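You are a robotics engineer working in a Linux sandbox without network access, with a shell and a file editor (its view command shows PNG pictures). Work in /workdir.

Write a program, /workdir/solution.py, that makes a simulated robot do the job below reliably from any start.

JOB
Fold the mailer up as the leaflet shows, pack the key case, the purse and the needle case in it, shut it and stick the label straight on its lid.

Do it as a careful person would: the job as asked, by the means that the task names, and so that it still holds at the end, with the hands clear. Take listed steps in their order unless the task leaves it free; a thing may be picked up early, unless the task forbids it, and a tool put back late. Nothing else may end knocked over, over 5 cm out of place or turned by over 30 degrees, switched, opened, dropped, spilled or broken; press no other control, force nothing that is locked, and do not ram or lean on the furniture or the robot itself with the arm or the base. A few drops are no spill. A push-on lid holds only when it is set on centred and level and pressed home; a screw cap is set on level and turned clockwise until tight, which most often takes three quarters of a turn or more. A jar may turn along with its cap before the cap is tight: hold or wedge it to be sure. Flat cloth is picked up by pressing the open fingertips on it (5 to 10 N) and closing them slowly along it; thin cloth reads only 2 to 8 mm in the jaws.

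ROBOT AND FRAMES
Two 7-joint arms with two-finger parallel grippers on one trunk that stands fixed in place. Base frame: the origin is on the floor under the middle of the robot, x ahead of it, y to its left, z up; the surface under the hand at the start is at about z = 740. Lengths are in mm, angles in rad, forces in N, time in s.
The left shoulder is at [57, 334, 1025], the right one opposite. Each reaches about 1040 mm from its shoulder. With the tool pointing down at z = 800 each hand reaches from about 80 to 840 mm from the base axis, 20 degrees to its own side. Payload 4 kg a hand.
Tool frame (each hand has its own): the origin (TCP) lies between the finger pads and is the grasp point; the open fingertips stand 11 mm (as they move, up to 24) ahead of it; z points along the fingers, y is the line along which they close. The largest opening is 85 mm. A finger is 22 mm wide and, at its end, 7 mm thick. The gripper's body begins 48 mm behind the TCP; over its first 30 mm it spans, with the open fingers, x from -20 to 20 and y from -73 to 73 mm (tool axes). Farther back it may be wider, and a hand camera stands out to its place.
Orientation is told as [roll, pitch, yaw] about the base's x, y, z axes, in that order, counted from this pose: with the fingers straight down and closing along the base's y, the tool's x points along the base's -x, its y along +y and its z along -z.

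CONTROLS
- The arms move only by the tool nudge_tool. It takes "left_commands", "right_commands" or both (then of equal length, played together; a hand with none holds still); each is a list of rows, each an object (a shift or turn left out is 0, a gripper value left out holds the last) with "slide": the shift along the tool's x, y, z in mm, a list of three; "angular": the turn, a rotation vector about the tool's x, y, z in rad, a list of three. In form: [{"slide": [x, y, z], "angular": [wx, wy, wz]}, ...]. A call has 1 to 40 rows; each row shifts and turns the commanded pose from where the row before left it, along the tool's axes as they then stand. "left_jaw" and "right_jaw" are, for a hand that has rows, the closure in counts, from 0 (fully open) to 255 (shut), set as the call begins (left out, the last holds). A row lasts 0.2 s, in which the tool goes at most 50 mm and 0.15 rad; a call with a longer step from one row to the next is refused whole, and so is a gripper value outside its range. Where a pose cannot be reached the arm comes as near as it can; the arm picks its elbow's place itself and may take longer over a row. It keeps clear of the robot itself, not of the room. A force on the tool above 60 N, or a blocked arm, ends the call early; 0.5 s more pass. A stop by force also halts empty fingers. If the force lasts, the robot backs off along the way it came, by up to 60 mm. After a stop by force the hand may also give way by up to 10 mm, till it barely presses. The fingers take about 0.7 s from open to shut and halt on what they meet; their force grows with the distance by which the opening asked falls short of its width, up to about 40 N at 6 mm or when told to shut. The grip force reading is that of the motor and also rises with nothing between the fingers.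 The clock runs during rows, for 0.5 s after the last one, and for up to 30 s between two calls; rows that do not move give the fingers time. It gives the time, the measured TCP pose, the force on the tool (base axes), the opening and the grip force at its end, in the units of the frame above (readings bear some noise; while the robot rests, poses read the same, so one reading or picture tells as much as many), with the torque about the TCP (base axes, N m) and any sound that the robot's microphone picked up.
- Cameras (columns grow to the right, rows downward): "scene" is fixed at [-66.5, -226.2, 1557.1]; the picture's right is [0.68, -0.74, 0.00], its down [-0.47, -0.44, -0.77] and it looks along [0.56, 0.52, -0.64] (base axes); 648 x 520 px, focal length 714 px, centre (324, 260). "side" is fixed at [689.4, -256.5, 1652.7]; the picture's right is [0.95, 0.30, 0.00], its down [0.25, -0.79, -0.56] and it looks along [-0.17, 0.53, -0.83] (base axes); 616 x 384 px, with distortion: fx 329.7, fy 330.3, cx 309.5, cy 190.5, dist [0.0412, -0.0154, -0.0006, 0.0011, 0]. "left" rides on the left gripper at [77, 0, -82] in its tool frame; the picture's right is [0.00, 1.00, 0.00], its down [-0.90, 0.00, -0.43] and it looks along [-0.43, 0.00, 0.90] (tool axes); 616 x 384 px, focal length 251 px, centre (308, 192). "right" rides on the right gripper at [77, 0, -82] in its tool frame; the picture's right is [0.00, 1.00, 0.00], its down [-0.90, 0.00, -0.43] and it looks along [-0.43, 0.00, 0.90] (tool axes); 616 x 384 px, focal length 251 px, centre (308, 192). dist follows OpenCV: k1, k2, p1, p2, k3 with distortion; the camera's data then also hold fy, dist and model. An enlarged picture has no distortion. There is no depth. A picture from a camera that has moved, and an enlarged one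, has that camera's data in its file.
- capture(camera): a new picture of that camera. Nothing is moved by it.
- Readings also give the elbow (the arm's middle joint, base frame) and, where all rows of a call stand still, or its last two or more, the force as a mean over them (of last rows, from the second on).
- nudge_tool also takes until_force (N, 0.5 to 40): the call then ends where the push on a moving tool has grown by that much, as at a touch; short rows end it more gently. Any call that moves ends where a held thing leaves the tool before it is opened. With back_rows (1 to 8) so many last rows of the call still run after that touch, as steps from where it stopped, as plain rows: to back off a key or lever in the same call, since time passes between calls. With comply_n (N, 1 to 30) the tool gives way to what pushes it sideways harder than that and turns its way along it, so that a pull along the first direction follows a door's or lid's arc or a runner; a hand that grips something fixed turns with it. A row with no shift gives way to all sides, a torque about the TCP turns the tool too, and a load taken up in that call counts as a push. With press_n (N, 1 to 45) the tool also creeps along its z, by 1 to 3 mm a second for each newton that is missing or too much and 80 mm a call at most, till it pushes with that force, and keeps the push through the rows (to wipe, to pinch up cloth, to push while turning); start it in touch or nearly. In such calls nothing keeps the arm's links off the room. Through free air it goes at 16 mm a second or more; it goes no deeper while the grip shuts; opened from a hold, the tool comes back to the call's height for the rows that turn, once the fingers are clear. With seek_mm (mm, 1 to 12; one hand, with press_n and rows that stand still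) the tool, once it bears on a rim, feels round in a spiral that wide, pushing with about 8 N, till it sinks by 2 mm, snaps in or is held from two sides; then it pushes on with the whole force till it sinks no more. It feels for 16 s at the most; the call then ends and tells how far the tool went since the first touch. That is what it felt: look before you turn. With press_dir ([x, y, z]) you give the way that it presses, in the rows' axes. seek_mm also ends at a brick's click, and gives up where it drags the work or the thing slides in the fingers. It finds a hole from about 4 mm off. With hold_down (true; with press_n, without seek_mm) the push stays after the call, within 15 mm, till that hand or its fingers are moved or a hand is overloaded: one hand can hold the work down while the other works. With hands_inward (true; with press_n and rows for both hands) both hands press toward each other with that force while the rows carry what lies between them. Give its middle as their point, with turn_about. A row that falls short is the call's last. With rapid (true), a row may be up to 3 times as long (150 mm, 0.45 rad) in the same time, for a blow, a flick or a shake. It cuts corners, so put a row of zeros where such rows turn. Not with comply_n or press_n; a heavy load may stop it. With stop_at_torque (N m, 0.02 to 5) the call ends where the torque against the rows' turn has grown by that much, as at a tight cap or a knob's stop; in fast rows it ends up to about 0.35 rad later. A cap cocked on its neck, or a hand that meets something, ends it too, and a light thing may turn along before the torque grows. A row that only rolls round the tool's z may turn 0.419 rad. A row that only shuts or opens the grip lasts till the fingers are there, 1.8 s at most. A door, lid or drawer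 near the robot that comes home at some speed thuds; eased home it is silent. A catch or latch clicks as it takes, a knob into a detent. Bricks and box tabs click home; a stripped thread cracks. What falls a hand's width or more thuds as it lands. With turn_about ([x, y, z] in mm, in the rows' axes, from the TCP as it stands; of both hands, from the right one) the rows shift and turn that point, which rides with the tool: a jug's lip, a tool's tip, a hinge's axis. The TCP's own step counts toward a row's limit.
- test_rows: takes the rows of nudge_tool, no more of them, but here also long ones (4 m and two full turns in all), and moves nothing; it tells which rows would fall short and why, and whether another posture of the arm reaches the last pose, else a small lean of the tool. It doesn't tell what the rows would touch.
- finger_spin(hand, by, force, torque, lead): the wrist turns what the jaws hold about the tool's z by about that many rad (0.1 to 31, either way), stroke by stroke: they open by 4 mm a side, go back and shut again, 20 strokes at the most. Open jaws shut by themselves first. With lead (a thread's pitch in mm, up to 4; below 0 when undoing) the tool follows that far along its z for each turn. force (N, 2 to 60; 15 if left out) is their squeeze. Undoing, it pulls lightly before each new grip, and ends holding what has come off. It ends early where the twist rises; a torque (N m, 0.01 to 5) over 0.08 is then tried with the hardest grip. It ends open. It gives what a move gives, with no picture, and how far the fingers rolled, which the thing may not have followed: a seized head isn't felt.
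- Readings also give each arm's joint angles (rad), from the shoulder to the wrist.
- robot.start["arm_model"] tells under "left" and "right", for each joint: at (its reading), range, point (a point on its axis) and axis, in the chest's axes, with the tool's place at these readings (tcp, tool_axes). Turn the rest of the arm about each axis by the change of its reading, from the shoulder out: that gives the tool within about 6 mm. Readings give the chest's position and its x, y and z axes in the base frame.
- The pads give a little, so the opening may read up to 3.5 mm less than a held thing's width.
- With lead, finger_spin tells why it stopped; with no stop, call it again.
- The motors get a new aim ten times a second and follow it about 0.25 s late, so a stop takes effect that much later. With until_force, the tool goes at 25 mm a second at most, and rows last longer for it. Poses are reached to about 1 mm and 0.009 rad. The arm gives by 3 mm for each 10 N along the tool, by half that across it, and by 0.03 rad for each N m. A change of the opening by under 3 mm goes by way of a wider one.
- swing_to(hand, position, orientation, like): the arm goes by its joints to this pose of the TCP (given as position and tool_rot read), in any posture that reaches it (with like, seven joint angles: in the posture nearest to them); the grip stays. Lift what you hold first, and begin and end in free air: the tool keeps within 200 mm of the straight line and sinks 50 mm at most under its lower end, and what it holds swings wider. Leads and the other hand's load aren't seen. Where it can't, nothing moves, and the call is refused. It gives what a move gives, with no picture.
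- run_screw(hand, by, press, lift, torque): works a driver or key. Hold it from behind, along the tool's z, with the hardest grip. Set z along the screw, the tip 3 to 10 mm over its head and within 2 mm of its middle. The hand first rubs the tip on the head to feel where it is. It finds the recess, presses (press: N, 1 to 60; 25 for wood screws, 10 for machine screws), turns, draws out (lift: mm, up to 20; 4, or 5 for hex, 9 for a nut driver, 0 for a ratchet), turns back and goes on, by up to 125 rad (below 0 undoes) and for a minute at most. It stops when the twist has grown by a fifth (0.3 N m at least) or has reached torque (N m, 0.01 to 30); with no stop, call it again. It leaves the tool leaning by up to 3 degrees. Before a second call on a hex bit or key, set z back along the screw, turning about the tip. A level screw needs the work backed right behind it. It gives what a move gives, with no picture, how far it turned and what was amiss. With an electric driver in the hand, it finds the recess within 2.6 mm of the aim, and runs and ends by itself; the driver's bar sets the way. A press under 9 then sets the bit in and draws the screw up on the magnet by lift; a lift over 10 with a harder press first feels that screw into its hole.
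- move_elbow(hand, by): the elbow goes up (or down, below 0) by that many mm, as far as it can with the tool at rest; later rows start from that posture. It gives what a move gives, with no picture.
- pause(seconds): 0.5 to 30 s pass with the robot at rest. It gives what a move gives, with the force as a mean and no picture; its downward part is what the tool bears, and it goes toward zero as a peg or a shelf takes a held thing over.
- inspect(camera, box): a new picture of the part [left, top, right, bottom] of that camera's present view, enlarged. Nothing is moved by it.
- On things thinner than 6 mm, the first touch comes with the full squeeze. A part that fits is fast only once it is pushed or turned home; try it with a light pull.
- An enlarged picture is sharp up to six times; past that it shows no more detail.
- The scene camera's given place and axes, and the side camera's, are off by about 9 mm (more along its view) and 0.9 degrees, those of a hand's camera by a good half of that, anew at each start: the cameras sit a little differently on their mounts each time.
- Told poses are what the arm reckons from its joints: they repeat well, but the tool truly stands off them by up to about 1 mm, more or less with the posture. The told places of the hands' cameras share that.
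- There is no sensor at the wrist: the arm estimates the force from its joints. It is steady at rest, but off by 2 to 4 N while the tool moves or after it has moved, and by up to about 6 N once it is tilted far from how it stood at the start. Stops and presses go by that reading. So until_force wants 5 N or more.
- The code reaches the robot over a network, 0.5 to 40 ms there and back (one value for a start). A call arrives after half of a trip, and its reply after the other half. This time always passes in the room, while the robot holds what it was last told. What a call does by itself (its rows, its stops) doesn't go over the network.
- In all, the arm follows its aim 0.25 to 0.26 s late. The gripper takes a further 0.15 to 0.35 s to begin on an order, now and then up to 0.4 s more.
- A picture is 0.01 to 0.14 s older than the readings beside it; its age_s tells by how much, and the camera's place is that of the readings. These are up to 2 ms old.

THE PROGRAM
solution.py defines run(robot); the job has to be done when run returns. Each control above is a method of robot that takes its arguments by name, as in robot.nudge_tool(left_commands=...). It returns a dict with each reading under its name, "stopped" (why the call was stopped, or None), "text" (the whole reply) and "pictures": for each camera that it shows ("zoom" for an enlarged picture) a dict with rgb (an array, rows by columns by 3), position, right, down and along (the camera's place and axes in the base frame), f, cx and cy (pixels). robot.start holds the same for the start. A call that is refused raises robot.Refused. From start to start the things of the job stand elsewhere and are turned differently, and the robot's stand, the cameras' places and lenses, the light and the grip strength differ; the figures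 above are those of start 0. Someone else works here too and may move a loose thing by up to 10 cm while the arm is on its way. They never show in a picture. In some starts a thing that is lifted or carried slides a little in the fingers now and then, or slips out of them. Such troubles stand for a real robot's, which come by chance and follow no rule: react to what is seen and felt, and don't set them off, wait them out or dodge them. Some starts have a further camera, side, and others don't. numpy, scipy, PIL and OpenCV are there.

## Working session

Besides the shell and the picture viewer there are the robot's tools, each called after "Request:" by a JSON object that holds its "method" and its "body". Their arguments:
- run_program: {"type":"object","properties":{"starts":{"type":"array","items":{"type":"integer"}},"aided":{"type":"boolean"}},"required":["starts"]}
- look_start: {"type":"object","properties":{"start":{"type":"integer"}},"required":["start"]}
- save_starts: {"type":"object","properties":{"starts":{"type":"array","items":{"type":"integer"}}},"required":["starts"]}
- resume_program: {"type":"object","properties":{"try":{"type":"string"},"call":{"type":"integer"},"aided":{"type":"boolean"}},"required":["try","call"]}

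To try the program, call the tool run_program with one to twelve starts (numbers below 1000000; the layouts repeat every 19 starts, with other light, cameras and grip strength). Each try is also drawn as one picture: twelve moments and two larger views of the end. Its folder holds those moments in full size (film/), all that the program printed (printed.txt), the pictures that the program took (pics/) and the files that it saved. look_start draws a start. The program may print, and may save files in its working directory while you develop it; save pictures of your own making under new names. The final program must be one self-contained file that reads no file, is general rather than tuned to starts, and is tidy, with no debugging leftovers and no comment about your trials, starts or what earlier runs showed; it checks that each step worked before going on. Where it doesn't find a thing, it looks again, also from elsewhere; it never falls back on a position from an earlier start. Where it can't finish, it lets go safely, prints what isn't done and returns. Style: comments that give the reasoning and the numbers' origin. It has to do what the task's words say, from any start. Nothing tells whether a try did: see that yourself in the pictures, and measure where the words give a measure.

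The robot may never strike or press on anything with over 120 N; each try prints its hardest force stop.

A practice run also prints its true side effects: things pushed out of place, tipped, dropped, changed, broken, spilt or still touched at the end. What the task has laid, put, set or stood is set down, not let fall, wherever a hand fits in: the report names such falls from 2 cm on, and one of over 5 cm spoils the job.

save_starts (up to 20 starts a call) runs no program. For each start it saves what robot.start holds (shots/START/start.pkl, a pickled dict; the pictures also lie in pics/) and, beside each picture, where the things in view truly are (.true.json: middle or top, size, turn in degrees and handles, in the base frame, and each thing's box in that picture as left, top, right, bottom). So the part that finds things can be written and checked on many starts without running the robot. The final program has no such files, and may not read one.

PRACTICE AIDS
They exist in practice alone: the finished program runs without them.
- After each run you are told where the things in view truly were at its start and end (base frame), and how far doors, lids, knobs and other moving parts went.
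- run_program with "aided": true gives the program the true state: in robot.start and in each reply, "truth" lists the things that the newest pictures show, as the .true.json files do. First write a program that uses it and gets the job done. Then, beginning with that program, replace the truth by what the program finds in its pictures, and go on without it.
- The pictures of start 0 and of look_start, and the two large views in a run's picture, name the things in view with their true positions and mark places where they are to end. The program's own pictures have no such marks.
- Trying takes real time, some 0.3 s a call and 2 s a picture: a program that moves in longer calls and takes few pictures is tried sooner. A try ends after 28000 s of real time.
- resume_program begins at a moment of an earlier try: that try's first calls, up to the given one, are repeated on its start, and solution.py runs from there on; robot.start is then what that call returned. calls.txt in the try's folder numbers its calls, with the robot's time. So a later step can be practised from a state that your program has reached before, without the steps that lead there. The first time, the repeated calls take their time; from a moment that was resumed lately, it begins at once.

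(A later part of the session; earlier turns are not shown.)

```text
truly, at the start (base frame, mm): mailer middle [446.0, 264.0, 741.0], turned 30.0 degrees; key case middle [495.0, 624.0, 748.0], turned -154.0 degrees; mailer inside top [444.0, 267.0, 743.0], turned 30.0 degrees; purse middle [650.0, 711.0, 749.0], turned 152.0 degrees; needle case middle [645.0, 597.0, 748.0], turned -52.0 degrees; label middle [583.0, -4.0, 815.0], turned -73.0 degrees; mailer left front ear middle [388.0, 120.0, 741.0], turned to -0.0 degrees (shut 90.0, open 0.0); mailer left wall top middle [298.0, 178.0, 741.0], turned to -0.0 degrees (shut 90.0, open 0.0); mailer left outer wall middle [331.0, 197.0, 741.0], turned to -0.0 degrees (shut 90.0, open 0.0); mailer left inner wall middle [266.0, 160.0, 741.0], turned to -0.0 degrees (shut 90.0, open 0.0); mailer right lid wing middle [449.0, 485.0, 741.0], turned to 0.0 degrees (shut 90.0, open 0.0); mailer front wall middle [494.0, 181.0, 741.0], turned to 0.0 degrees (shut 90.0, open 0.0); label feeder middle [618.0, 6.0, 777.0], turned -73.0 degrees; mailer tuck flap middle [306.0, 507.0, 741.0], turned to -0.0 degrees (shut 90.0, open 0.0); top frame middle [415.0, -205.0, 761.0], turned -90.0 degrees; mailer lid middle [351.0, 429.0, 741.0], turned to -0.0 degrees (shut 90.0, open 0.0)
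truly, at the end (base frame, mm): mailer middle [597.0, 220.0, 741.0], turned -94.0 degrees; key case middle [593.0, 217.0, 751.0], turned 176.0 degrees; mailer inside top [601.0, 219.0, 743.0], turned -94.0 degrees; purse middle [593.0, 218.0, 769.0], turned 177.0 degrees; label middle [597.0, 198.0, 810.0], turned -94.0 degrees; mailer lid middle [597.0, 220.0, 808.0], turned to 91.3 degrees (shut 90.0, open 0.0); mailer left wall top middle [603.0, 315.0, 810.0], turned to 90.9 degrees (shut 90.0, open 0.0); mailer front wall middle [533.0, 224.0, 776.0], turned to 85.4 degrees (shut 90.0, open 0.0); mailer tuck flap middle [538.0, 224.0, 775.0], turned to 88.2 degrees (shut 90.0, open 0.0); mailer right wall top middle [590.0, 125.0, 810.0], turned to 93.4 degrees (shut 90.0, open 0.0); mailer left lid wing middle [604.0, 307.0, 782.0], turned to 88.1 degrees (shut 90.0, open 0.0); mailer left front ear middle [567.0, 317.0, 777.0], turned to 89.5 degrees (shut 90.0, open 0.0); mailer left inner wall middle [603.0, 311.0, 776.0], turned to 89.4 degrees (shut 90.0, open 0.0); mailer left outer wall middle [604.0, 318.0, 776.0], turned to 89.6 degrees (shut 90.0, open 0.0); mailer right lid wing middle [592.0, 132.0, 782.0], turned to 88.2 degrees (shut 90.0, open 0.0); mailer right front ear middle [554.0, 127.0, 777.0], turned to 89.5 degrees (shut 90.0, open 0.0)
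truly, parts that move: mailer left front ear turns from 90 (shut) to 0 (open) degrees: -0 at the start, -18.3 to 148 on the way, 89.5 at the end; mailer left wall top turns from 90 (shut) to 0 (open) degrees: -0 at the start, -0.3 to 94.2 on the way, 90.9 at the end; mailer left outer wall turns from 90 (shut) to 0 (open) degrees: -0 at the start, -0.1 to 90.4 on the way, 89.6 at the end; mailer left inner wall turns from 90 (shut) to 0 (open) degrees: -0 at the start, -0.1 to 138.5 on the way, 89.4 at the end; mailer right lid wing turns from 90 (shut) to 0 (open) degrees: 0 at the start, 0 to 96.8 on the way, 88.2 at the end; mailer front wall turns from 90 (shut) to 0 (open) degrees: 0 at the start, 0 to 143.1 on the way, 85.4 at the end; mailer tuck flap turns from 90 (shut) to 0 (open) degrees: -0 at the start, -15.6 to 117.7 on the way, 88.2 at the end; mailer lid turns from 90 (shut) to 0 (open) degrees: -0 at the start, -0.1 to 91.3 on the way, 91.3 at the end
OK t1011 real 1883

start 65: the program ran to its end; ended at 988 s after 566 calls; force stops 0; side effects: none; picture: runs/070_start65/film.png
truly, at the start (base frame, mm): mailer middle [372.0, 331.0, 741.0], turned -105.0 degrees; key case middle [326.0, 596.0, 748.0], turned -96.0 degrees; mailer inside top [375.0, 330.0, 743.0], turned -105.0 degrees; purse middle [603.0, 492.0, 749.0], turned -64.0 degrees; needle case middle [460.0, 751.0, 748.0], turned -81.0 degrees; label middle [668.0, 40.0, 815.0], turned -59.0 degrees; mailer left inner wall middle [424.0, 532.0, 741.0], turned to 0.0 degrees (shut 90.0, open 0.0); mailer left wall top middle [415.0, 496.0, 741.0], turned to 0.0 degrees (shut 90.0, open 0.0); mailer left outer wall middle [405.0, 459.0, 741.0], turned to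 0.0 degrees (shut 90.0, open 0.0); mailer right inner wall middle [319.0, 129.0, 741.0], turned to 0.0 degrees (shut 90.0, open 0.0); leather gusset middle [543.0, -153.0, 805.0], turned -90.0 degrees; mailer left back ear middle [494.0, 425.0, 741.0], turned to 0.0 degrees (shut 90.0, open 0.0); pocket wall middle [484.0, -205.0, 805.0], turned -90.0 degrees; mailer right wall top middle [328.0, 165.0, 741.0], turned to 0.0 degrees (shut 90.0, open 0.0); mailer left front ear middle [311.0, 473.0, 741.0], turned to -0.0 degrees (shut 90.0, open 0.0); top frame middle [365.0, -205.0, 761.0], turned -90.0 degrees
truly, at the end (base frame, mm): mailer middle [600.0, 240.0, 741.0], turned -93.0 degrees; key case middle [597.0, 241.0, 751.0], turned 178.0 degrees; mailer inside top [604.0, 240.0, 743.0], turned -93.0 degrees; purse middle [599.0, 240.0, 769.0], turned -3.0 degrees; needle case middle [604.0, 242.0, 786.0], turned 176.0 degrees; label middle [602.0, 219.0, 810.0], turned -93.0 degrees; mailer lid middle [600.0, 240.0, 808.0], turned to 91.1 degrees (shut 90.0, open 0.0); mailer left wall top middle [604.0, 335.0, 810.0], turned to 90.9 degrees (shut 90.0, open 0.0); mailer front wall middle [536.0, 243.0, 776.0], turned to 85.2 degrees (shut 90.0, open 0.0); mailer tuck flap middle [541.0, 243.0, 775.0], turned to 88.4 degrees (shut 90.0, open 0.0); mailer right wall top middle [595.0, 145.0, 810.0], turned to 92.5 degrees (shut 90.0, open 0.0); mailer left lid wing middle [605.0, 328.0, 782.0], turned to 88.1 degrees (shut 90.0, open 0.0); mailer left front ear middle [568.0, 337.0, 777.0], turned to 89.5 degrees (shut 90.0, open 0.0); mailer left inner wall middle [604.0, 332.0, 776.0], turned to 89.5 degrees (shut 90.0, open 0.0); mailer right lid wing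 middle [597.0, 152.0, 782.0], turned to 88.1 degrees (shut 90.0, open 0.0); mailer left outer wall middle [605.0, 339.0, 776.0], turned to 89.6 degrees (shut 90.0, open 0.0)
truly, parts that move: mailer left inner wall turns from 90 (shut) to 0 (open) degrees: 0 at the start, 0 to 138.7 on the way, 89.5 at the end; mailer left wall top turns from 90 (shut) to 0 (open) degrees: 0 at the start, -0.4 to 93.8 on the way, 90.9 at the end; mailer left outer wall turns from 90 (shut) to 0 (open) degrees: 0 at the start, 0 to 90.4 on the way, 89.6 at the end; mailer right inner wall turns from 90 (shut) to 0 (open) degrees: 0 at the start, 0 to 135.9 on the way, 87.9 at the end; mailer left back ear turns from 90 (shut) to 0 (open) degrees: 0 at the start, -20.8 to 145.6 on the way, 89.6 at the end; mailer right wall top turns from 90 (shut) to 0 (open) degrees: 0 at the start, -0.6 to 94.4 on the way, 92.5 at the end; mailer left front ear turns from 90 (shut) to 0 (open) degrees: -0 at the start, -14.3 to 146.6 on the way, 89.5 at the end; mailer right back ear turns from 90 (shut) to 0 (open) degrees: 0 at the start, -20.8 to 152 on the way, 89.6 at the end
OK t988 real 1735

start 66: the program ran to its end; ended at 904 s after 507 calls; force stops 0; side effects: or label is still touched; picture: runs/070_start66/film.png
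truly, at the start (base frame, mm): mailer middle [527.0, 213.0, 741.0], turned -120.0 degrees; key case middle [479.0, 590.0, 748.0], turned 115.0 degrees; mailer inside top [530.0, 211.0, 743.0], turned -120.0 degrees; purse middle [714.0, 549.0, 749.0], turned -86.0 degrees; needle case middle [615.0, 547.0, 748.0], turned -40.0 degrees; label middle [695.0, -71.0, 815.0], turned -91.0 degrees; mailer right inner wall middle [422.0, 33.0, 741.0], turned to 0.0 degrees (shut 90.0, open 0.0); mailer right wall top middle [441.0, 65.0, 741.0], turned to 0.0 degrees (shut 90.0, open 0.0); mailer right outer wall middle [460.0, 98.0, 741.0], turned to 0.0 degrees (shut 90.0, open 0.0); mailer right front ear middle [383.0, 155.0, 741.0], turned to -0.0 degrees (shut 90.0, open 0.0); mailer right back ear middle [547.0, 59.0, 741.0], turned to 0.0 degrees (shut 90.0, open 0.0); mailer left front ear middle [507.0, 366.0, 741.0], turned to -0.0 degrees (shut 90.0, open 0.0); lid middle [30.0, 650.0, 1093.0], turned 0.0 degrees; mailer front wall middle [444.0, 261.0, 741.0], turned to 0.0 degrees (shut 90.0, open 0.0); button tin middle [30.0, 650.0, 1017.0], turned 0.0 degrees; mailer right lid wing middle [635.0, 19.0, 741.0], turned to 0.0 degrees (shut 90.0, open 0.0)
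truly, at the end (base frame, mm): mailer middle [596.0, 224.0, 741.0], turned -93.0 degrees; key case middle [597.0, 224.0, 751.0], turned -3.0 degrees; mailer inside top [600.0, 224.0, 743.0], turned -93.0 degrees; purse middle [596.0, 225.0, 769.0], turned 177.0 degrees; needle case middle [596.0, 225.0, 786.0], turned -3.0 degrees; label middle [595.0, 213.0, 849.0], turned -97.0 degrees; mailer lid middle [597.0, 224.0, 808.0], turned to 91.0 degrees (shut 90.0, open 0.0); mailer front wall middle [532.0, 228.0, 776.0], turned to 85.3 degrees (shut 90.0, open 0.0); mailer tuck flap middle [537.0, 228.0, 775.0], turned to 88.5 degrees (shut 90.0, open 0.0); mailer left wall top middle [602.0, 319.0, 810.0], turned to 92.8 degrees (shut 90.0, open 0.0); mailer left front ear middle [565.0, 321.0, 777.0], turned to 89.5 degrees (shut 90.0, open 0.0); mailer right wall top middle [591.0, 129.0, 810.0], turned to 94.0 degrees (shut 90.0, open 0.0); mailer left lid wing middle [602.0, 312.0, 782.0], turned to 89.1 degrees (shut 90.0, open 0.0); mailer left inner wall middle [601.0, 316.0, 776.0], turned to 86.6 degrees (shut 90.0, open 0.0); mailer left outer wall middle [602.0, 323.0, 776.0], turned to 89.6 degrees (shut 90.0, open 0.0); mailer right lid wing middle [592.0, 137.0, 782.0], turned to 88.1 degrees (shut 90.0, open 0.0)
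truly, parts that move: mailer right inner wall turns from 90 (shut) to 0 (open) degrees: 0 at the start, 0 to 138.3 on the way, 86.3 at the end; mailer right wall top turns from 90 (shut) to 0 (open) degrees: 0 at the start, -0.6 to 94.9 on the way, 94 at the end; mailer right outer wall turns from 90 (shut) to 0 (open) degrees: 0 at the start, -0.1 to 90.5 on the way, 89.7 at the end; mailer right front ear turns from 90 (shut) to 0 (open) degrees: -0 at the start, -17.5 to 147.9 on the way, 89.5 at the end; mailer right back ear turns from 90 (shut) to 0 (open) degrees: 0 at the start, -22.9 to 151.9 on the way, 89.6 at the end; mailer left front ear turns from 90 (shut) to 0 (open) degrees: -0 at the start, -17.5 to 150.8 on the way, 89.5 at the end; mailer front wall turns from 90 (shut) to 0 (open) degrees: 0 at the start, 0 to 142.8 on the way, 85.3 at the end; mailer right lid wing turns from 90 (shut) to 0 (open) degrees: 0 at the start, 0 to 95.7 on the way, 88.1 at the end
FAILED in label_lid a move was stopped: right hand out of reach, approached as far as the arm can: row 1 (row 1: the arm would mee

start 67: the program ran to its end; ended at 924 s after 508 calls; force stops 0; side effects: or label is still touched; picture: runs/070_start67/film.png
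truly, at the start (base frame, mm): mailer middle [451.0, 184.0, 741.0], turned -98.0 degrees; key case middle [347.0, 659.0, 748.0], turned 16.0 degrees; mailer inside top [455.0, 184.0, 743.0], turned -98.0 degrees; purse middle [343.0, 552.0, 749.0], turned 100.0 degrees; needle case middle [603.0, 603.0, 748.0], turned 92.0 degrees; label middle [672.0, -25.0, 815.0], turned -119.0 degrees; mailer right front ear middle [341.0, 76.0, 741.0], turned to -0.0 degrees (shut 90.0, open 0.0); mailer right wall top middle [429.0, 15.0, 741.0], turned to 0.0 degrees (shut 90.0, open 0.0); mailer right outer wall middle [434.0, 52.0, 741.0], turned to 0.0 degrees (shut 90.0, open 0.0); mailer right inner wall middle [424.0, -22.0, 741.0], turned to 0.0 degrees (shut 90.0, open 0.0); mailer left inner wall middle [479.0, 391.0, 741.0], turned to 0.0 degrees (shut 90.0, open 0.0); mailer right back ear middle [529.0, 50.0, 741.0], turned to 0.0 degrees (shut 90.0, open 0.0); mailer front wall middle [357.0, 197.0, 741.0], turned to 0.0 degrees (shut 90.0, open 0.0); mailer left wall top middle [474.0, 354.0, 741.0], turned to 0.0 degrees (shut 90.0, open 0.0); mailer left front ear middle [374.0, 318.0, 741.0], turned to -0.0 degrees (shut 90.0, open 0.0); mailer left outer wall middle [469.0, 316.0, 741.0], turned to 0.0 degrees (shut 90.0, open 0.0)
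truly, at the end (base frame, mm): mailer middle [595.0, 220.0, 741.0], turned -92.0 degrees; key case middle [593.0, 217.0, 751.0], turned 177.0 degrees; mailer inside top [599.0, 220.0, 743.0], turned -92.0 degrees; purse middle [591.0, 219.0, 769.0], turned 176.0 degrees; needle case middle [592.0, 215.0, 786.0], turned -2.0 degrees; label middle [600.0, -29.0, 938.0], turned -128.0 degrees; mailer right wall top middle [591.0, 125.0, 810.0], turned to 94.0 degrees (shut 90.0, open 0.0); label feeder middle [698.0, -44.0, 777.0], turned -115.0 degrees; mailer right lid wing middle [592.0, 132.0, 782.0], turned to 88.1 degrees (shut 90.0, open 0.0); mailer lid middle [595.0, 220.0, 808.0], turned to 91.1 degrees (shut 90.0, open 0.0); mailer right back ear middle [625.0, 124.0, 774.0], turned to 89.6 degrees (shut 90.0, open 0.0); mailer right outer wall middle [591.0, 122.0, 776.0], turned to 89.6 degrees (shut 90.0, open 0.0); mailer right inner wall middle [591.0, 128.0, 776.0], turned to 86.4 degrees (shut 90.0, open 0.0); mailer right front ear middle [555.0, 126.0, 777.0], turned to 89.5 degrees (shut 90.0, open 0.0); mailer back wall middle [656.0, 218.0, 776.0], turned to 91.1 degrees (shut 90.0, open 0.0); leather gusset middle [543.0, -203.0, 805.0], turned -90.0 degrees
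truly, parts that move: mailer right front ear turns from 90 (shut) to 0 (open) degrees: -0 at the start, -19.9 to 147.9 on the way, 89.5 at the end; mailer right wall top turns from 90 (shut) to 0 (open) degrees: 0 at the start, -0.4 to 95 on the way, 94 at the end; mailer right outer wall turns from 90 (shut) to 0 (open) degrees: 0 at the start, -0.1 to 90.5 on the way, 89.6 at the end; mailer right inner wall turns from 90 (shut) to 0 (open) degrees: 0 at the start, 0 to 139.8 on the way, 86.4 at the end; mailer left inner wall turns from 90 (shut) to 0 (open) degrees: 0 at the start, -0.1 to 139 on the way, 88.8 at the end; mailer right back ear turns from 90 (shut) to 0 (open) degrees: 0 at the start, -26.8 to 152.3 on the way, 89.6 at the end; mailer front wall turns from 90 (shut) to 0 (open) degrees: 0 at the start, 0 to 143.7 on the way, 85.9 at the end; mailer left wall top turns from 90 (shut) to 0 (open) degrees: 0 at the start, -0.5 to 94 on the way, 91.6 at the end
FAILED in label_lid a move was stopped: stopped in row 6 (right hand): the arm was blocked (hand on the other arm); the commanded

start 70: the program ran to its end; ended at 893 s after 493 calls; force stops 0; side effects: or box lid is still touched; or box flap is still touched; or keys does not stay where it was left; or box does not stay where it was left; picture: runs/070_start70/film.png
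truly, at the start (base frame, mm): mailer middle [564.0, 178.0, 741.0], turned -68.0 degrees; key case middle [430.0, 544.0, 748.0], turned 174.0 degrees; mailer inside top [568.0, 180.0, 743.0], turned -68.0 degrees; purse middle [567.0, 504.0, 749.0], turned 142.0 degrees; needle case middle [713.0, 596.0, 748.0], turned 39.0 degrees; label middle [788.0, -24.0, 815.0], turned -117.0 degrees; mailer left inner wall middle [487.0, 372.0, 741.0], turned to 0.0 degrees (shut 90.0, open 0.0); mailer left wall top middle [501.0, 337.0, 741.0], turned to 0.0 degrees (shut 90.0, open 0.0); mailer right front ear middle [521.0, 29.0, 742.0], turned to 0.0 degrees (shut 90.0, open 0.0); mailer front wall middle [475.0, 143.0, 742.0], turned to 0.0 degrees (shut 90.0, open 0.0); mailer left back ear middle [607.0, 327.0, 742.0], turned to 0.0 degrees (shut 90.0, open 0.0); mailer left outer wall middle [515.0, 302.0, 741.0], turned to -0.0 degrees (shut 90.0, open 0.0); mailer left lid wing middle [700.0, 354.0, 742.0], turned to 0.0 degrees (shut 90.0, open 0.0); mailer right outer wall middle [613.0, 55.0, 742.0], turned to 0.0 degrees (shut 90.0, open 0.0); top frame middle [465.0, -255.0, 761.0], turned -90.0 degrees; mailer left front ear middle [431.0, 257.0, 742.0], turned to -0.0 degrees (shut 90.0, open 0.0)
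truly, at the end (base frame, mm): mailer middle [522.0, 235.0, 866.0], turned -94.0 degrees; key case middle [522.0, 234.0, 876.0], turned -3.0 degrees; mailer inside top [526.0, 234.0, 868.0], turned -94.0 degrees; purse middle [524.0, 235.0, 894.0], turned 177.0 degrees; needle case middle [537.0, 233.0, 910.0], turned -2.0 degrees; label middle [788.0, -24.0, 815.0], turned -117.0 degrees; mailer lid middle [587.0, 230.0, 993.0], turned to 10.1 degrees (shut 90.0, open 0.0); mailer tuck flap middle [560.0, 232.0, 1032.0], turned to 125.9 degrees (shut 90.0, open 0.0); mailer right lid wing middle [559.0, 130.0, 992.0], turned to 54.8 degrees (shut 90.0, open 0.0); mailer left lid wing middle [575.0, 334.0, 992.0], turned to 50.7 degrees (shut 90.0, open 0.0); mailer right wall top middle [518.0, 139.0, 935.0], turned to 93.9 degrees (shut 90.0, open 0.0); mailer back wall middle [587.0, 230.0, 899.0], turned to 85.4 degrees (shut 90.0, open 0.0); mailer right back ear middle [553.0, 137.0, 900.0], turned to 89.5 degrees (shut 90.0, open 0.0); mailer left wall top middle [531.0, 329.0, 935.0], turned to 93.9 degrees (shut 90.0, open 0.0); mailer right outer wall middle [516.0, 136.0, 901.0], turned to 89.6 degrees (shut 90.0, open 0.0); mailer left back ear middle [566.0, 327.0, 900.0], turned to 89.5 degrees (shut 90.0, open 0.0)
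truly, parts that move: mailer left inner wall turns from 90 (shut) to 0 (open) degrees: 0 at the start, 0 to 138.1 on the way, 85.4 at the end; mailer left wall top turns from 90 (shut) to 0 (open) degrees: 0 at the start, -0.8 to 95 on the way, 93.9 at the end; mailer right front ear turns from 90 (shut) to 0 (open) degrees: 0 at the start, -16.1 to 147.3 on the way, 89.5 at the end; mailer front wall turns from 90 (shut) to 0 (open) degrees: 0 at the start, 0 to 142.3 on the way, 85.4 at the end; mailer left back ear turns from 90 (shut) to 0 (open) degrees: 0 at the start, -22.4 to 143.9 on the way, 89.5 at the end; mailer left outer wall turns from 90 (shut) to 0 (open) degrees: -0 at the start, -0 to 90.5 on the way, 89.6 at the end; mailer left lid wing turns from 90 (shut) to 0 (open) degrees: 0 at the start, -0.1 to 96.6 on the way, 50.7 at the end; mailer right outer wall turns from 90 (shut) to 0 (open) degrees: 0 at the start, -0.1 to 90.7 on the way, 89.6 at the end
FAILED in shut a move was stopped: stopped in row 8 (left hand): the arm was blocked; the commanded pose is now the measured

start 71: the program ran to its end; ended at 985 s after 564 calls; force stops 0; side effects: none; picture: runs/070_start71/film.png
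truly, at the start (base frame, mm): mailer middle [477.0, 252.0, 741.0], turned -118.0 degrees; key case middle [366.0, 452.0, 748.0], turned 36.0 degrees; mailer inside top [481.0, 250.0, 743.0], turned -118.0 degrees; purse middle [617.0, 588.0, 749.0], turned -35.0 degrees; needle case middle [513.0, 540.0, 748.0], turned -33.0 degrees; label middle [602.0, -50.0, 815.0], turned -90.0 degrees; mailer right inner wall middle [380.0, 68.0, 741.0], turned to 0.0 degrees (shut 90.0, open 0.0); mailer right wall top middle [398.0, 101.0, 741.0], turned to 0.0 degrees (shut 90.0, open 0.0); mailer right outer wall middle [415.0, 134.0, 741.0], turned to 0.0 degrees (shut 90.0, open 0.0); mailer left inner wall middle [574.0, 437.0, 741.0], turned to 0.0 degrees (shut 90.0, open 0.0); mailer left front ear middle [450.0, 405.0, 741.0], turned to -0.0 degrees (shut 90.0, open 0.0); mailer right back ear middle [504.0, 100.0, 741.0], turned to 0.0 degrees (shut 90.0, open 0.0); mailer left wall top middle [556.0, 404.0, 741.0], turned to 0.0 degrees (shut 90.0, open 0.0); mailer right front ear middle [336.0, 188.0, 741.0], turned to -0.0 degrees (shut 90.0, open 0.0); mailer left outer wall middle [539.0, 370.0, 741.0], turned to 0.0 degrees (shut 90.0, open 0.0); mailer right lid wing middle [594.0, 64.0, 741.0], turned to 0.0 degrees (shut 90.0, open 0.0)
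truly, at the end (base frame, mm): mailer middle [592.0, 221.0, 741.0], turned -92.0 degrees; key case middle [595.0, 220.0, 751.0], turned -2.0 degrees; mailer inside top [596.0, 221.0, 743.0], turned -92.0 degrees; purse middle [592.0, 220.0, 769.0], turned -5.0 degrees; needle case middle [593.0, 220.0, 786.0], turned -2.0 degrees; label middle [593.0, 199.0, 810.0], turned -91.0 degrees; mailer lid middle [592.0, 221.0, 808.0], turned to 91.1 degrees (shut 90.0, open 0.0); mailer left wall top middle [595.0, 316.0, 810.0], turned to 90.5 degrees (shut 90.0, open 0.0); mailer front wall middle [528.0, 223.0, 776.0], turned to 85.4 degrees (shut 90.0, open 0.0); mailer tuck flap middle [533.0, 222.0, 775.0], turned to 88.4 degrees (shut 90.0, open 0.0); mailer right wall top middle [589.0, 126.0, 810.0], turned to 93.4 degrees (shut 90.0, open 0.0); mailer left lid wing middle [596.0, 308.0, 782.0], turned to 88.1 degrees (shut 90.0, open 0.0); mailer left front ear middle [558.0, 317.0, 777.0], turned to 89.5 degrees (shut 90.0, open 0.0); mailer left inner wall middle [595.0, 313.0, 776.0], turned to 89.9 degrees (shut 90.0, open 0.0); mailer right lid wing middle [590.0, 133.0, 782.0], turned to 88.2 degrees (shut 90.0, open 0.0); mailer left outer wall middle [595.0, 319.0, 776.0], turned to 89.6 degrees (shut 90.0, open 0.0)
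truly, parts that move: mailer right inner wall turns from 90 (shut) to 0 (open) degrees: 0 at the start, 0 to 139.2 on the way, 87 at the end; mailer right wall top turns from 90 (shut) to 0 (open) degrees: 0 at the start, -0.6 to 95.1 on the way, 93.4 at the end; mailer right outer wall turns from 90 (shut) to 0 (open) degrees: 0 at the start, -0.1 to 90.5 on the way, 89.6 at the end; mailer left inner wall turns from 90 (shut) to 0 (open) degrees: 0 at the start, -0.1 to 139 on the way, 89.9 at the end; mailer left front ear turns from 90 (shut) to 0 (open) degrees: -0 at the start, -17.6 to 146.5 on the way, 89.5 at the end; mailer right back ear turns from 90 (shut) to 0 (open) degrees: 0 at the start, -22.4 to 153 on the way, 89.6 at the end; mailer left wall top turns from 90 (shut) to 0 (open) degrees: 0 at the start, -0.3 to 93.9 on the way, 90.5 at the end; mailer right front ear turns from 90 (shut) to 0 (open) degrees: -0 at the start, -17.6 to 147 on the way, 89.5 at the end
OK t985 real 1705

start 72: the program ran to its end; ended at 212 s after 133 calls; force stops 0; side effects: none; picture: runs/070_start72/film.png
truly, at the start (base frame, mm): mailer middle [600.0, 301.0, 741.0], turned -117.0 degrees; key case middle [540.0, 553.0, 748.0], turned -113.0 degrees; mailer inside top [603.0, 300.0, 743.0], turned -117.0 degrees; purse middle [680.0, 652.0, 749.0], turned 77.0 degrees; needle case middle [791.0, 423.0, 748.0], turned -6.0 degrees; label middle [757.0, -6.0, 815.0], turned -103.0 degrees; mailer left front ear middle [570.0, 453.0, 741.0], turned to -0.0 degrees (shut 90.0, open 0.0); mailer right inner wall middle [506.0, 116.0, 741.0], turned to 0.0 degrees (shut 90.0, open 0.0); mailer front wall middle [514.0, 344.0,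 741.0], turned to 0.0 degrees (shut 90.0, open 0.0); mailer right wall top middle [523.0, 149.0, 741.0], turned to 0.0 degrees (shut 90.0, open 0.0); mailer left outer wall middle [660.0, 420.0, 741.0], turned to 0.0 degrees (shut 90.0, open 0.0); mailer right front ear middle [460.0, 235.0, 741.0], turned to -0.0 degrees (shut 90.0, open 0.0); mailer left wall top middle [677.0, 454.0, 741.0], turned to 0.0 degrees (shut 90.0, open 0.0); mailer right outer wall middle [540.0, 183.0, 741.0], turned to 0.0 degrees (shut 90.0, open 0.0); mailer left inner wall middle [694.0, 487.0, 741.0], turned to 0.0 degrees (shut 90.0, open 0.0); mailer right back ear middle [629.0, 149.0, 741.0], turned to 0.0 degrees (shut 90.0, open 0.0)
truly, at the end (base frame, mm): mailer middle [465.0, 293.0, 742.0], turned -98.0 degrees; key case middle [543.0, 648.0, 748.0], turned -90.0 degrees; mailer inside top [469.0, 292.0, 743.0], turned -98.0 degrees; purse middle [680.0, 652.0, 749.0], turned 77.0 degrees; needle case middle [618.0, 751.0, 748.0], turned 91.0 degrees; label middle [757.0, -6.0, 815.0], turned -103.0 degrees; mailer back wall middle [560.0, 278.0, 742.0], turned to 0.0 degrees (shut 90.0, open 0.0); mailer front wall middle [371.0, 307.0, 749.0], turned to 12.1 degrees (shut 90.0, open 0.0); mailer right outer wall middle [445.0, 161.0, 742.0], turned to 0.0 degrees (shut 90.0, open 0.0); mailer right back ear middle [540.0, 157.0, 742.0], turned to 0.3 degrees (shut 90.0, open 0.0); mailer right front ear middle [354.0, 185.0, 748.0], turned to 0.0 degrees (shut 90.0, open 0.0); mailer left outer wall middle [485.0, 424.0, 742.0], turned to 0.1 degrees (shut 90.0, open 0.0); mailer left front ear middle [390.0, 428.0, 748.0], turned to 0.1 degrees (shut 90.0, open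 0.0); mailer left back ear middle [577.0, 400.0, 742.0], turned to 0.3 degrees (shut 90.0, open 0.0); mailer right wall top middle [440.0, 124.0, 742.0], turned to 0.0 degrees (shut 90.0, open 0.0); mailer lid middle [653.0, 264.0, 742.0], turned to -0.0 degrees (shut 90.0, open 0.0)
truly, parts that move: mailer left front ear turns from 90 (shut) to 0 (open) degrees: -0 at the start, -0 to 0.1 on the way, 0.1 at the end; mailer right inner wall turns from 90 (shut) to 0 (open) degrees: 0 at the start, 0 to 0 on the way, 0 at the end; mailer front wall turns from 90 (shut) to 0 (open) degrees: 0 at the start, -0.1 to 32.8 on the way, 12.1 at the end; mailer right wall top turns from 90 (shut) to 0 (open) degrees: 0 at the start, 0 to 0 on the way, 0 at the end; mailer left outer wall turns from 90 (shut) to 0 (open) degrees: 0 at the start, 0 to 0.5 on the way, 0.1 at the end; mailer right front ear turns from 90 (shut) to 0 (open) degrees: -0 at the start, -0 to -0 on the way, 0 at the end; mailer left wall top turns from 90 (shut) to 0 (open) degrees: 0 at the start, -0.1 to 0 on the way, -0.1 at the end; mailer right outer wall turns from 90 (shut) to 0 (open) degrees: 0 at the start, 0 to 0.1 on the way, 0 at the end
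FAILED in front_wall the front wall would not stay up

start 73: the program ran to its end; ended at 475 s after 244 calls; force stops 0; side effects: none; picture: runs/070_start73/film.png
truly, at the start (base frame, mm): mailer middle [610.0, 221.0, 741.0], turned -86.0 degrees; key case middle [655.0, 575.0, 748.0], turned 21.0 degrees; mailer inside top [614.0, 221.0, 743.0], turned -86.0 degrees; purse middle [731.0, 476.0, 749.0], turned 156.0 degrees; needle case middle [458.0, 526.0, 748.0], turned 121.0 degrees; label middle [769.0, -1.0, 815.0], turned -91.0 degrees; mailer left inner wall middle [595.0, 428.0, 741.0], turned to 0.0 degrees (shut 90.0, open 0.0); mailer left front ear middle [507.0, 336.0, 741.0], turned to -0.0 degrees (shut 90.0, open 0.0); mailer left wall top middle [598.0, 391.0, 741.0], turned to 0.0 degrees (shut 90.0, open 0.0); mailer right front ear middle [525.0, 92.0, 741.0], turned to -0.0 degrees (shut 90.0, open 0.0); mailer left outer wall middle [600.0, 353.0, 741.0], turned to 0.0 degrees (shut 90.0, open 0.0); mailer front wall middle [515.0, 214.0, 741.0], turned to 0.0 degrees (shut 90.0, open 0.0); mailer right outer wall middle [620.0, 88.0, 741.0], turned to 0.0 degrees (shut 90.0, open 0.0); mailer right wall top middle [623.0, 50.0, 741.0], turned to 0.0 degrees (shut 90.0, open 0.0); mailer left back ear middle [696.0, 350.0, 741.0], turned to 0.0 degrees (shut 90.0, open 0.0); mailer right inner wall middle [626.0, 13.0, 741.0], turned to 0.0 degrees (shut 90.0, open 0.0)
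truly, at the end (base frame, mm): mailer middle [479.0, 296.0, 741.0], turned -96.0 degrees; key case middle [655.0, 575.0, 748.0], turned 21.0 degrees; mailer inside top [483.0, 295.0, 743.0], turned -96.0 degrees; purse middle [731.0, 476.0, 749.0], turned 156.0 degrees; needle case middle [463.0, 619.0, 748.0], turned 90.0 degrees; label middle [769.0, -1.0, 815.0], turned -91.0 degrees; mailer tuck flap middle [575.0, 286.0, 958.0], turned to 9.6 degrees (shut 90.0, open 0.0); mailer left lid wing middle [576.0, 399.0, 869.0], turned to 0.3 degrees (shut 90.0, open 0.0); mailer lid middle [564.0, 287.0, 868.0], turned to 0.8 degrees (shut 90.0, open 0.0); mailer right lid wing middle [552.0, 175.0, 869.0], turned to 0.3 degrees (shut 90.0, open 0.0); mailer left front ear middle [447.0, 396.0, 780.0], turned to 87.9 degrees (shut 90.0, open 0.0); mailer left back ear middle [530.0, 388.0, 779.0], turned to 84.7 degrees (shut 90.0, open 0.0); mailer front wall middle [410.0, 303.0, 775.0], turned to 76.7 degrees (shut 90.0, open 0.0); mailer back wall middle [547.0, 289.0, 776.0], turned to 79.0 degrees (shut 90.0, open 0.0); mailer right inner wall middle [457.0, 89.0, 742.0], turned to 0.2 degrees (shut 90.0, open 0.0); mailer right front ear middle [427.0, 207.0, 780.0], turned to 93.5 degrees (shut 90.0, open 0.0)
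truly, parts that move: mailer left inner wall turns from 90 (shut) to 0 (open) degrees: 0 at the start, -0.1 to 0 on the way, -0.1 at the end; mailer left front ear turns from 90 (shut) to 0 (open) degrees: -0 at the start, -12.2 to 149.1 on the way, 87.9 at the end; mailer left wall top turns from 90 (shut) to 0 (open) degrees: 0 at the start, -0.2 to 0.1 on the way, 0 at the end; mailer right front ear turns from 90 (shut) to 0 (open) degrees: -0 at the start, -12.2 to 156.6 on the way, 93.5 at the end; mailer left outer wall turns from 90 (shut) to 0 (open) degrees: 0 at the start, 0 to 0.3 on the way, 0.2 at the end; mailer front wall turns from 90 (shut) to 0 (open) degrees: 0 at the start, -0.8 to 140.8 on the way, 76.7 at the end; mailer right outer wall turns from 90 (shut) to 0 (open) degrees: 0 at the start, 0 to 0.1 on the way, 0 at the end; mailer right wall top turns from 90 (shut) to 0 (open) degrees: 0 at the start, -0.4 to 0 on the way, -0.3 at the end
FAILED in ears the right front ear would not stay in

start 74: the program ran to its end; ended at 798 s after 445 calls; force stops 0; side effects: none; picture: runs/070_start74/film.png
truly, at the start (base frame, mm): mailer middle [446.0, 377.0, 741.0], turned -64.0 degrees; key case middle [597.0, 661.0, 748.0], turned 165.0 degrees; mailer inside top [450.0, 378.0, 743.0], turned -64.0 degrees; purse middle [318.0, 679.0, 749.0], turned -95.0 degrees; needle case middle [421.0, 746.0, 748.0], turned 82.0 degrees; label middle [606.0, 61.0, 815.0], turned -65.0 degrees; mailer right front ear middle [415.0, 225.0, 741.0], turned to -0.0 degrees (shut 90.0, open 0.0); leather gusset middle [543.0, -103.0, 805.0], turned -90.0 degrees; pocket wall middle [484.0, -155.0, 805.0], turned -90.0 degrees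; top frame middle [365.0, -155.0, 761.0], turned -90.0 degrees; mailer right inner wall middle [538.0, 190.0, 741.0], turned to 0.0 degrees (shut 90.0, open 0.0); mailer right wall top middle [522.0, 223.0, 741.0], turned to 0.0 degrees (shut 90.0, open 0.0); frame rest middle [365.0, -155.0, 748.0], turned -90.0 degrees; mailer left outer wall middle [388.0, 496.0, 741.0], turned to 0.0 degrees (shut 90.0, open 0.0); mailer left wall top middle [371.0, 530.0, 741.0], turned to 0.0 degrees (shut 90.0, open 0.0); mailer right outer wall middle [505.0, 257.0, 741.0], turned to 0.0 degrees (shut 90.0, open 0.0)
truly, at the end (base frame, mm): mailer middle [573.0, 258.0, 741.0], turned -92.0 degrees; key case middle [569.0, 263.0, 751.0], turned 179.0 degrees; mailer inside top [577.0, 258.0, 743.0], turned -92.0 degrees; purse middle [570.0, 262.0, 769.0], turned -3.0 degrees; needle case middle [576.0, 264.0, 786.0], turned -4.0 degrees; label middle [605.0, 61.0, 815.0], turned -65.0 degrees; mailer right lid wing middle [570.0, 170.0, 837.0], turned to 88.1 degrees (shut 90.0, open 0.0); mailer right wall top middle [570.0, 163.0, 810.0], turned to 93.5 degrees (shut 90.0, open 0.0); mailer tuck flap middle [523.0, 260.0, 884.0], turned to 72.3 degrees (shut 90.0, open 0.0); mailer lid middle [592.0, 258.0, 854.0], turned to 42.0 degrees (shut 90.0, open 0.0); mailer left lid wing middle [576.0, 346.0, 837.0], turned to 88.1 degrees (shut 90.0, open 0.0); mailer right outer wall middle [570.0, 160.0, 776.0], turned to 89.6 degrees (shut 90.0, open 0.0); mailer right back ear middle [603.0, 162.0, 774.0], turned to 89.6 degrees (shut 90.0, open 0.0); mailer right inner wall middle [570.0, 167.0, 776.0], turned to 85.9 degrees (shut 90.0, open 0.0); label feeder middle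 [639.0, 76.0, 777.0], turned -65.0 degrees; mailer left wall top middle [576.0, 353.0, 810.0], turned to 91.9 degrees (shut 90.0, open 0.0)
truly, parts that move: mailer right front ear turns from 90 (shut) to 0 (open) degrees: -0 at the start, -17.5 to 148.1 on the way, 89.5 at the end; mailer right inner wall turns from 90 (shut) to 0 (open) degrees: 0 at the start, 0 to 136.9 on the way, 85.9 at the end; mailer right wall top turns from 90 (shut) to 0 (open) degrees: 0 at the start, -0.8 to 94.7 on the way, 93.5 at the end; mailer left outer wall turns from 90 (shut) to 0 (open) degrees: 0 at the start, 0 to 90.4 on the way, 89.6 at the end; mailer left wall top turns from 90 (shut) to 0 (open) degrees: 0 at the start, -0.6 to 93.8 on the way, 91.9 at the end; mailer right outer wall turns from 90 (shut) to 0 (open) degrees: 0 at the start, 0 to 91.7 on the way, 89.6 at the end; mailer left inner wall turns from 90 (shut) to 0 (open) degrees: 0 at the start, 0 to 137.5 on the way, 87.2 at the end; mailer left back ear turns from 90 (shut) to 0 (open) degrees: 0 at the start, -23.5 to 145.8 on the way, 89.5 at the end
FAILED in shut the lid did not stay shut
```

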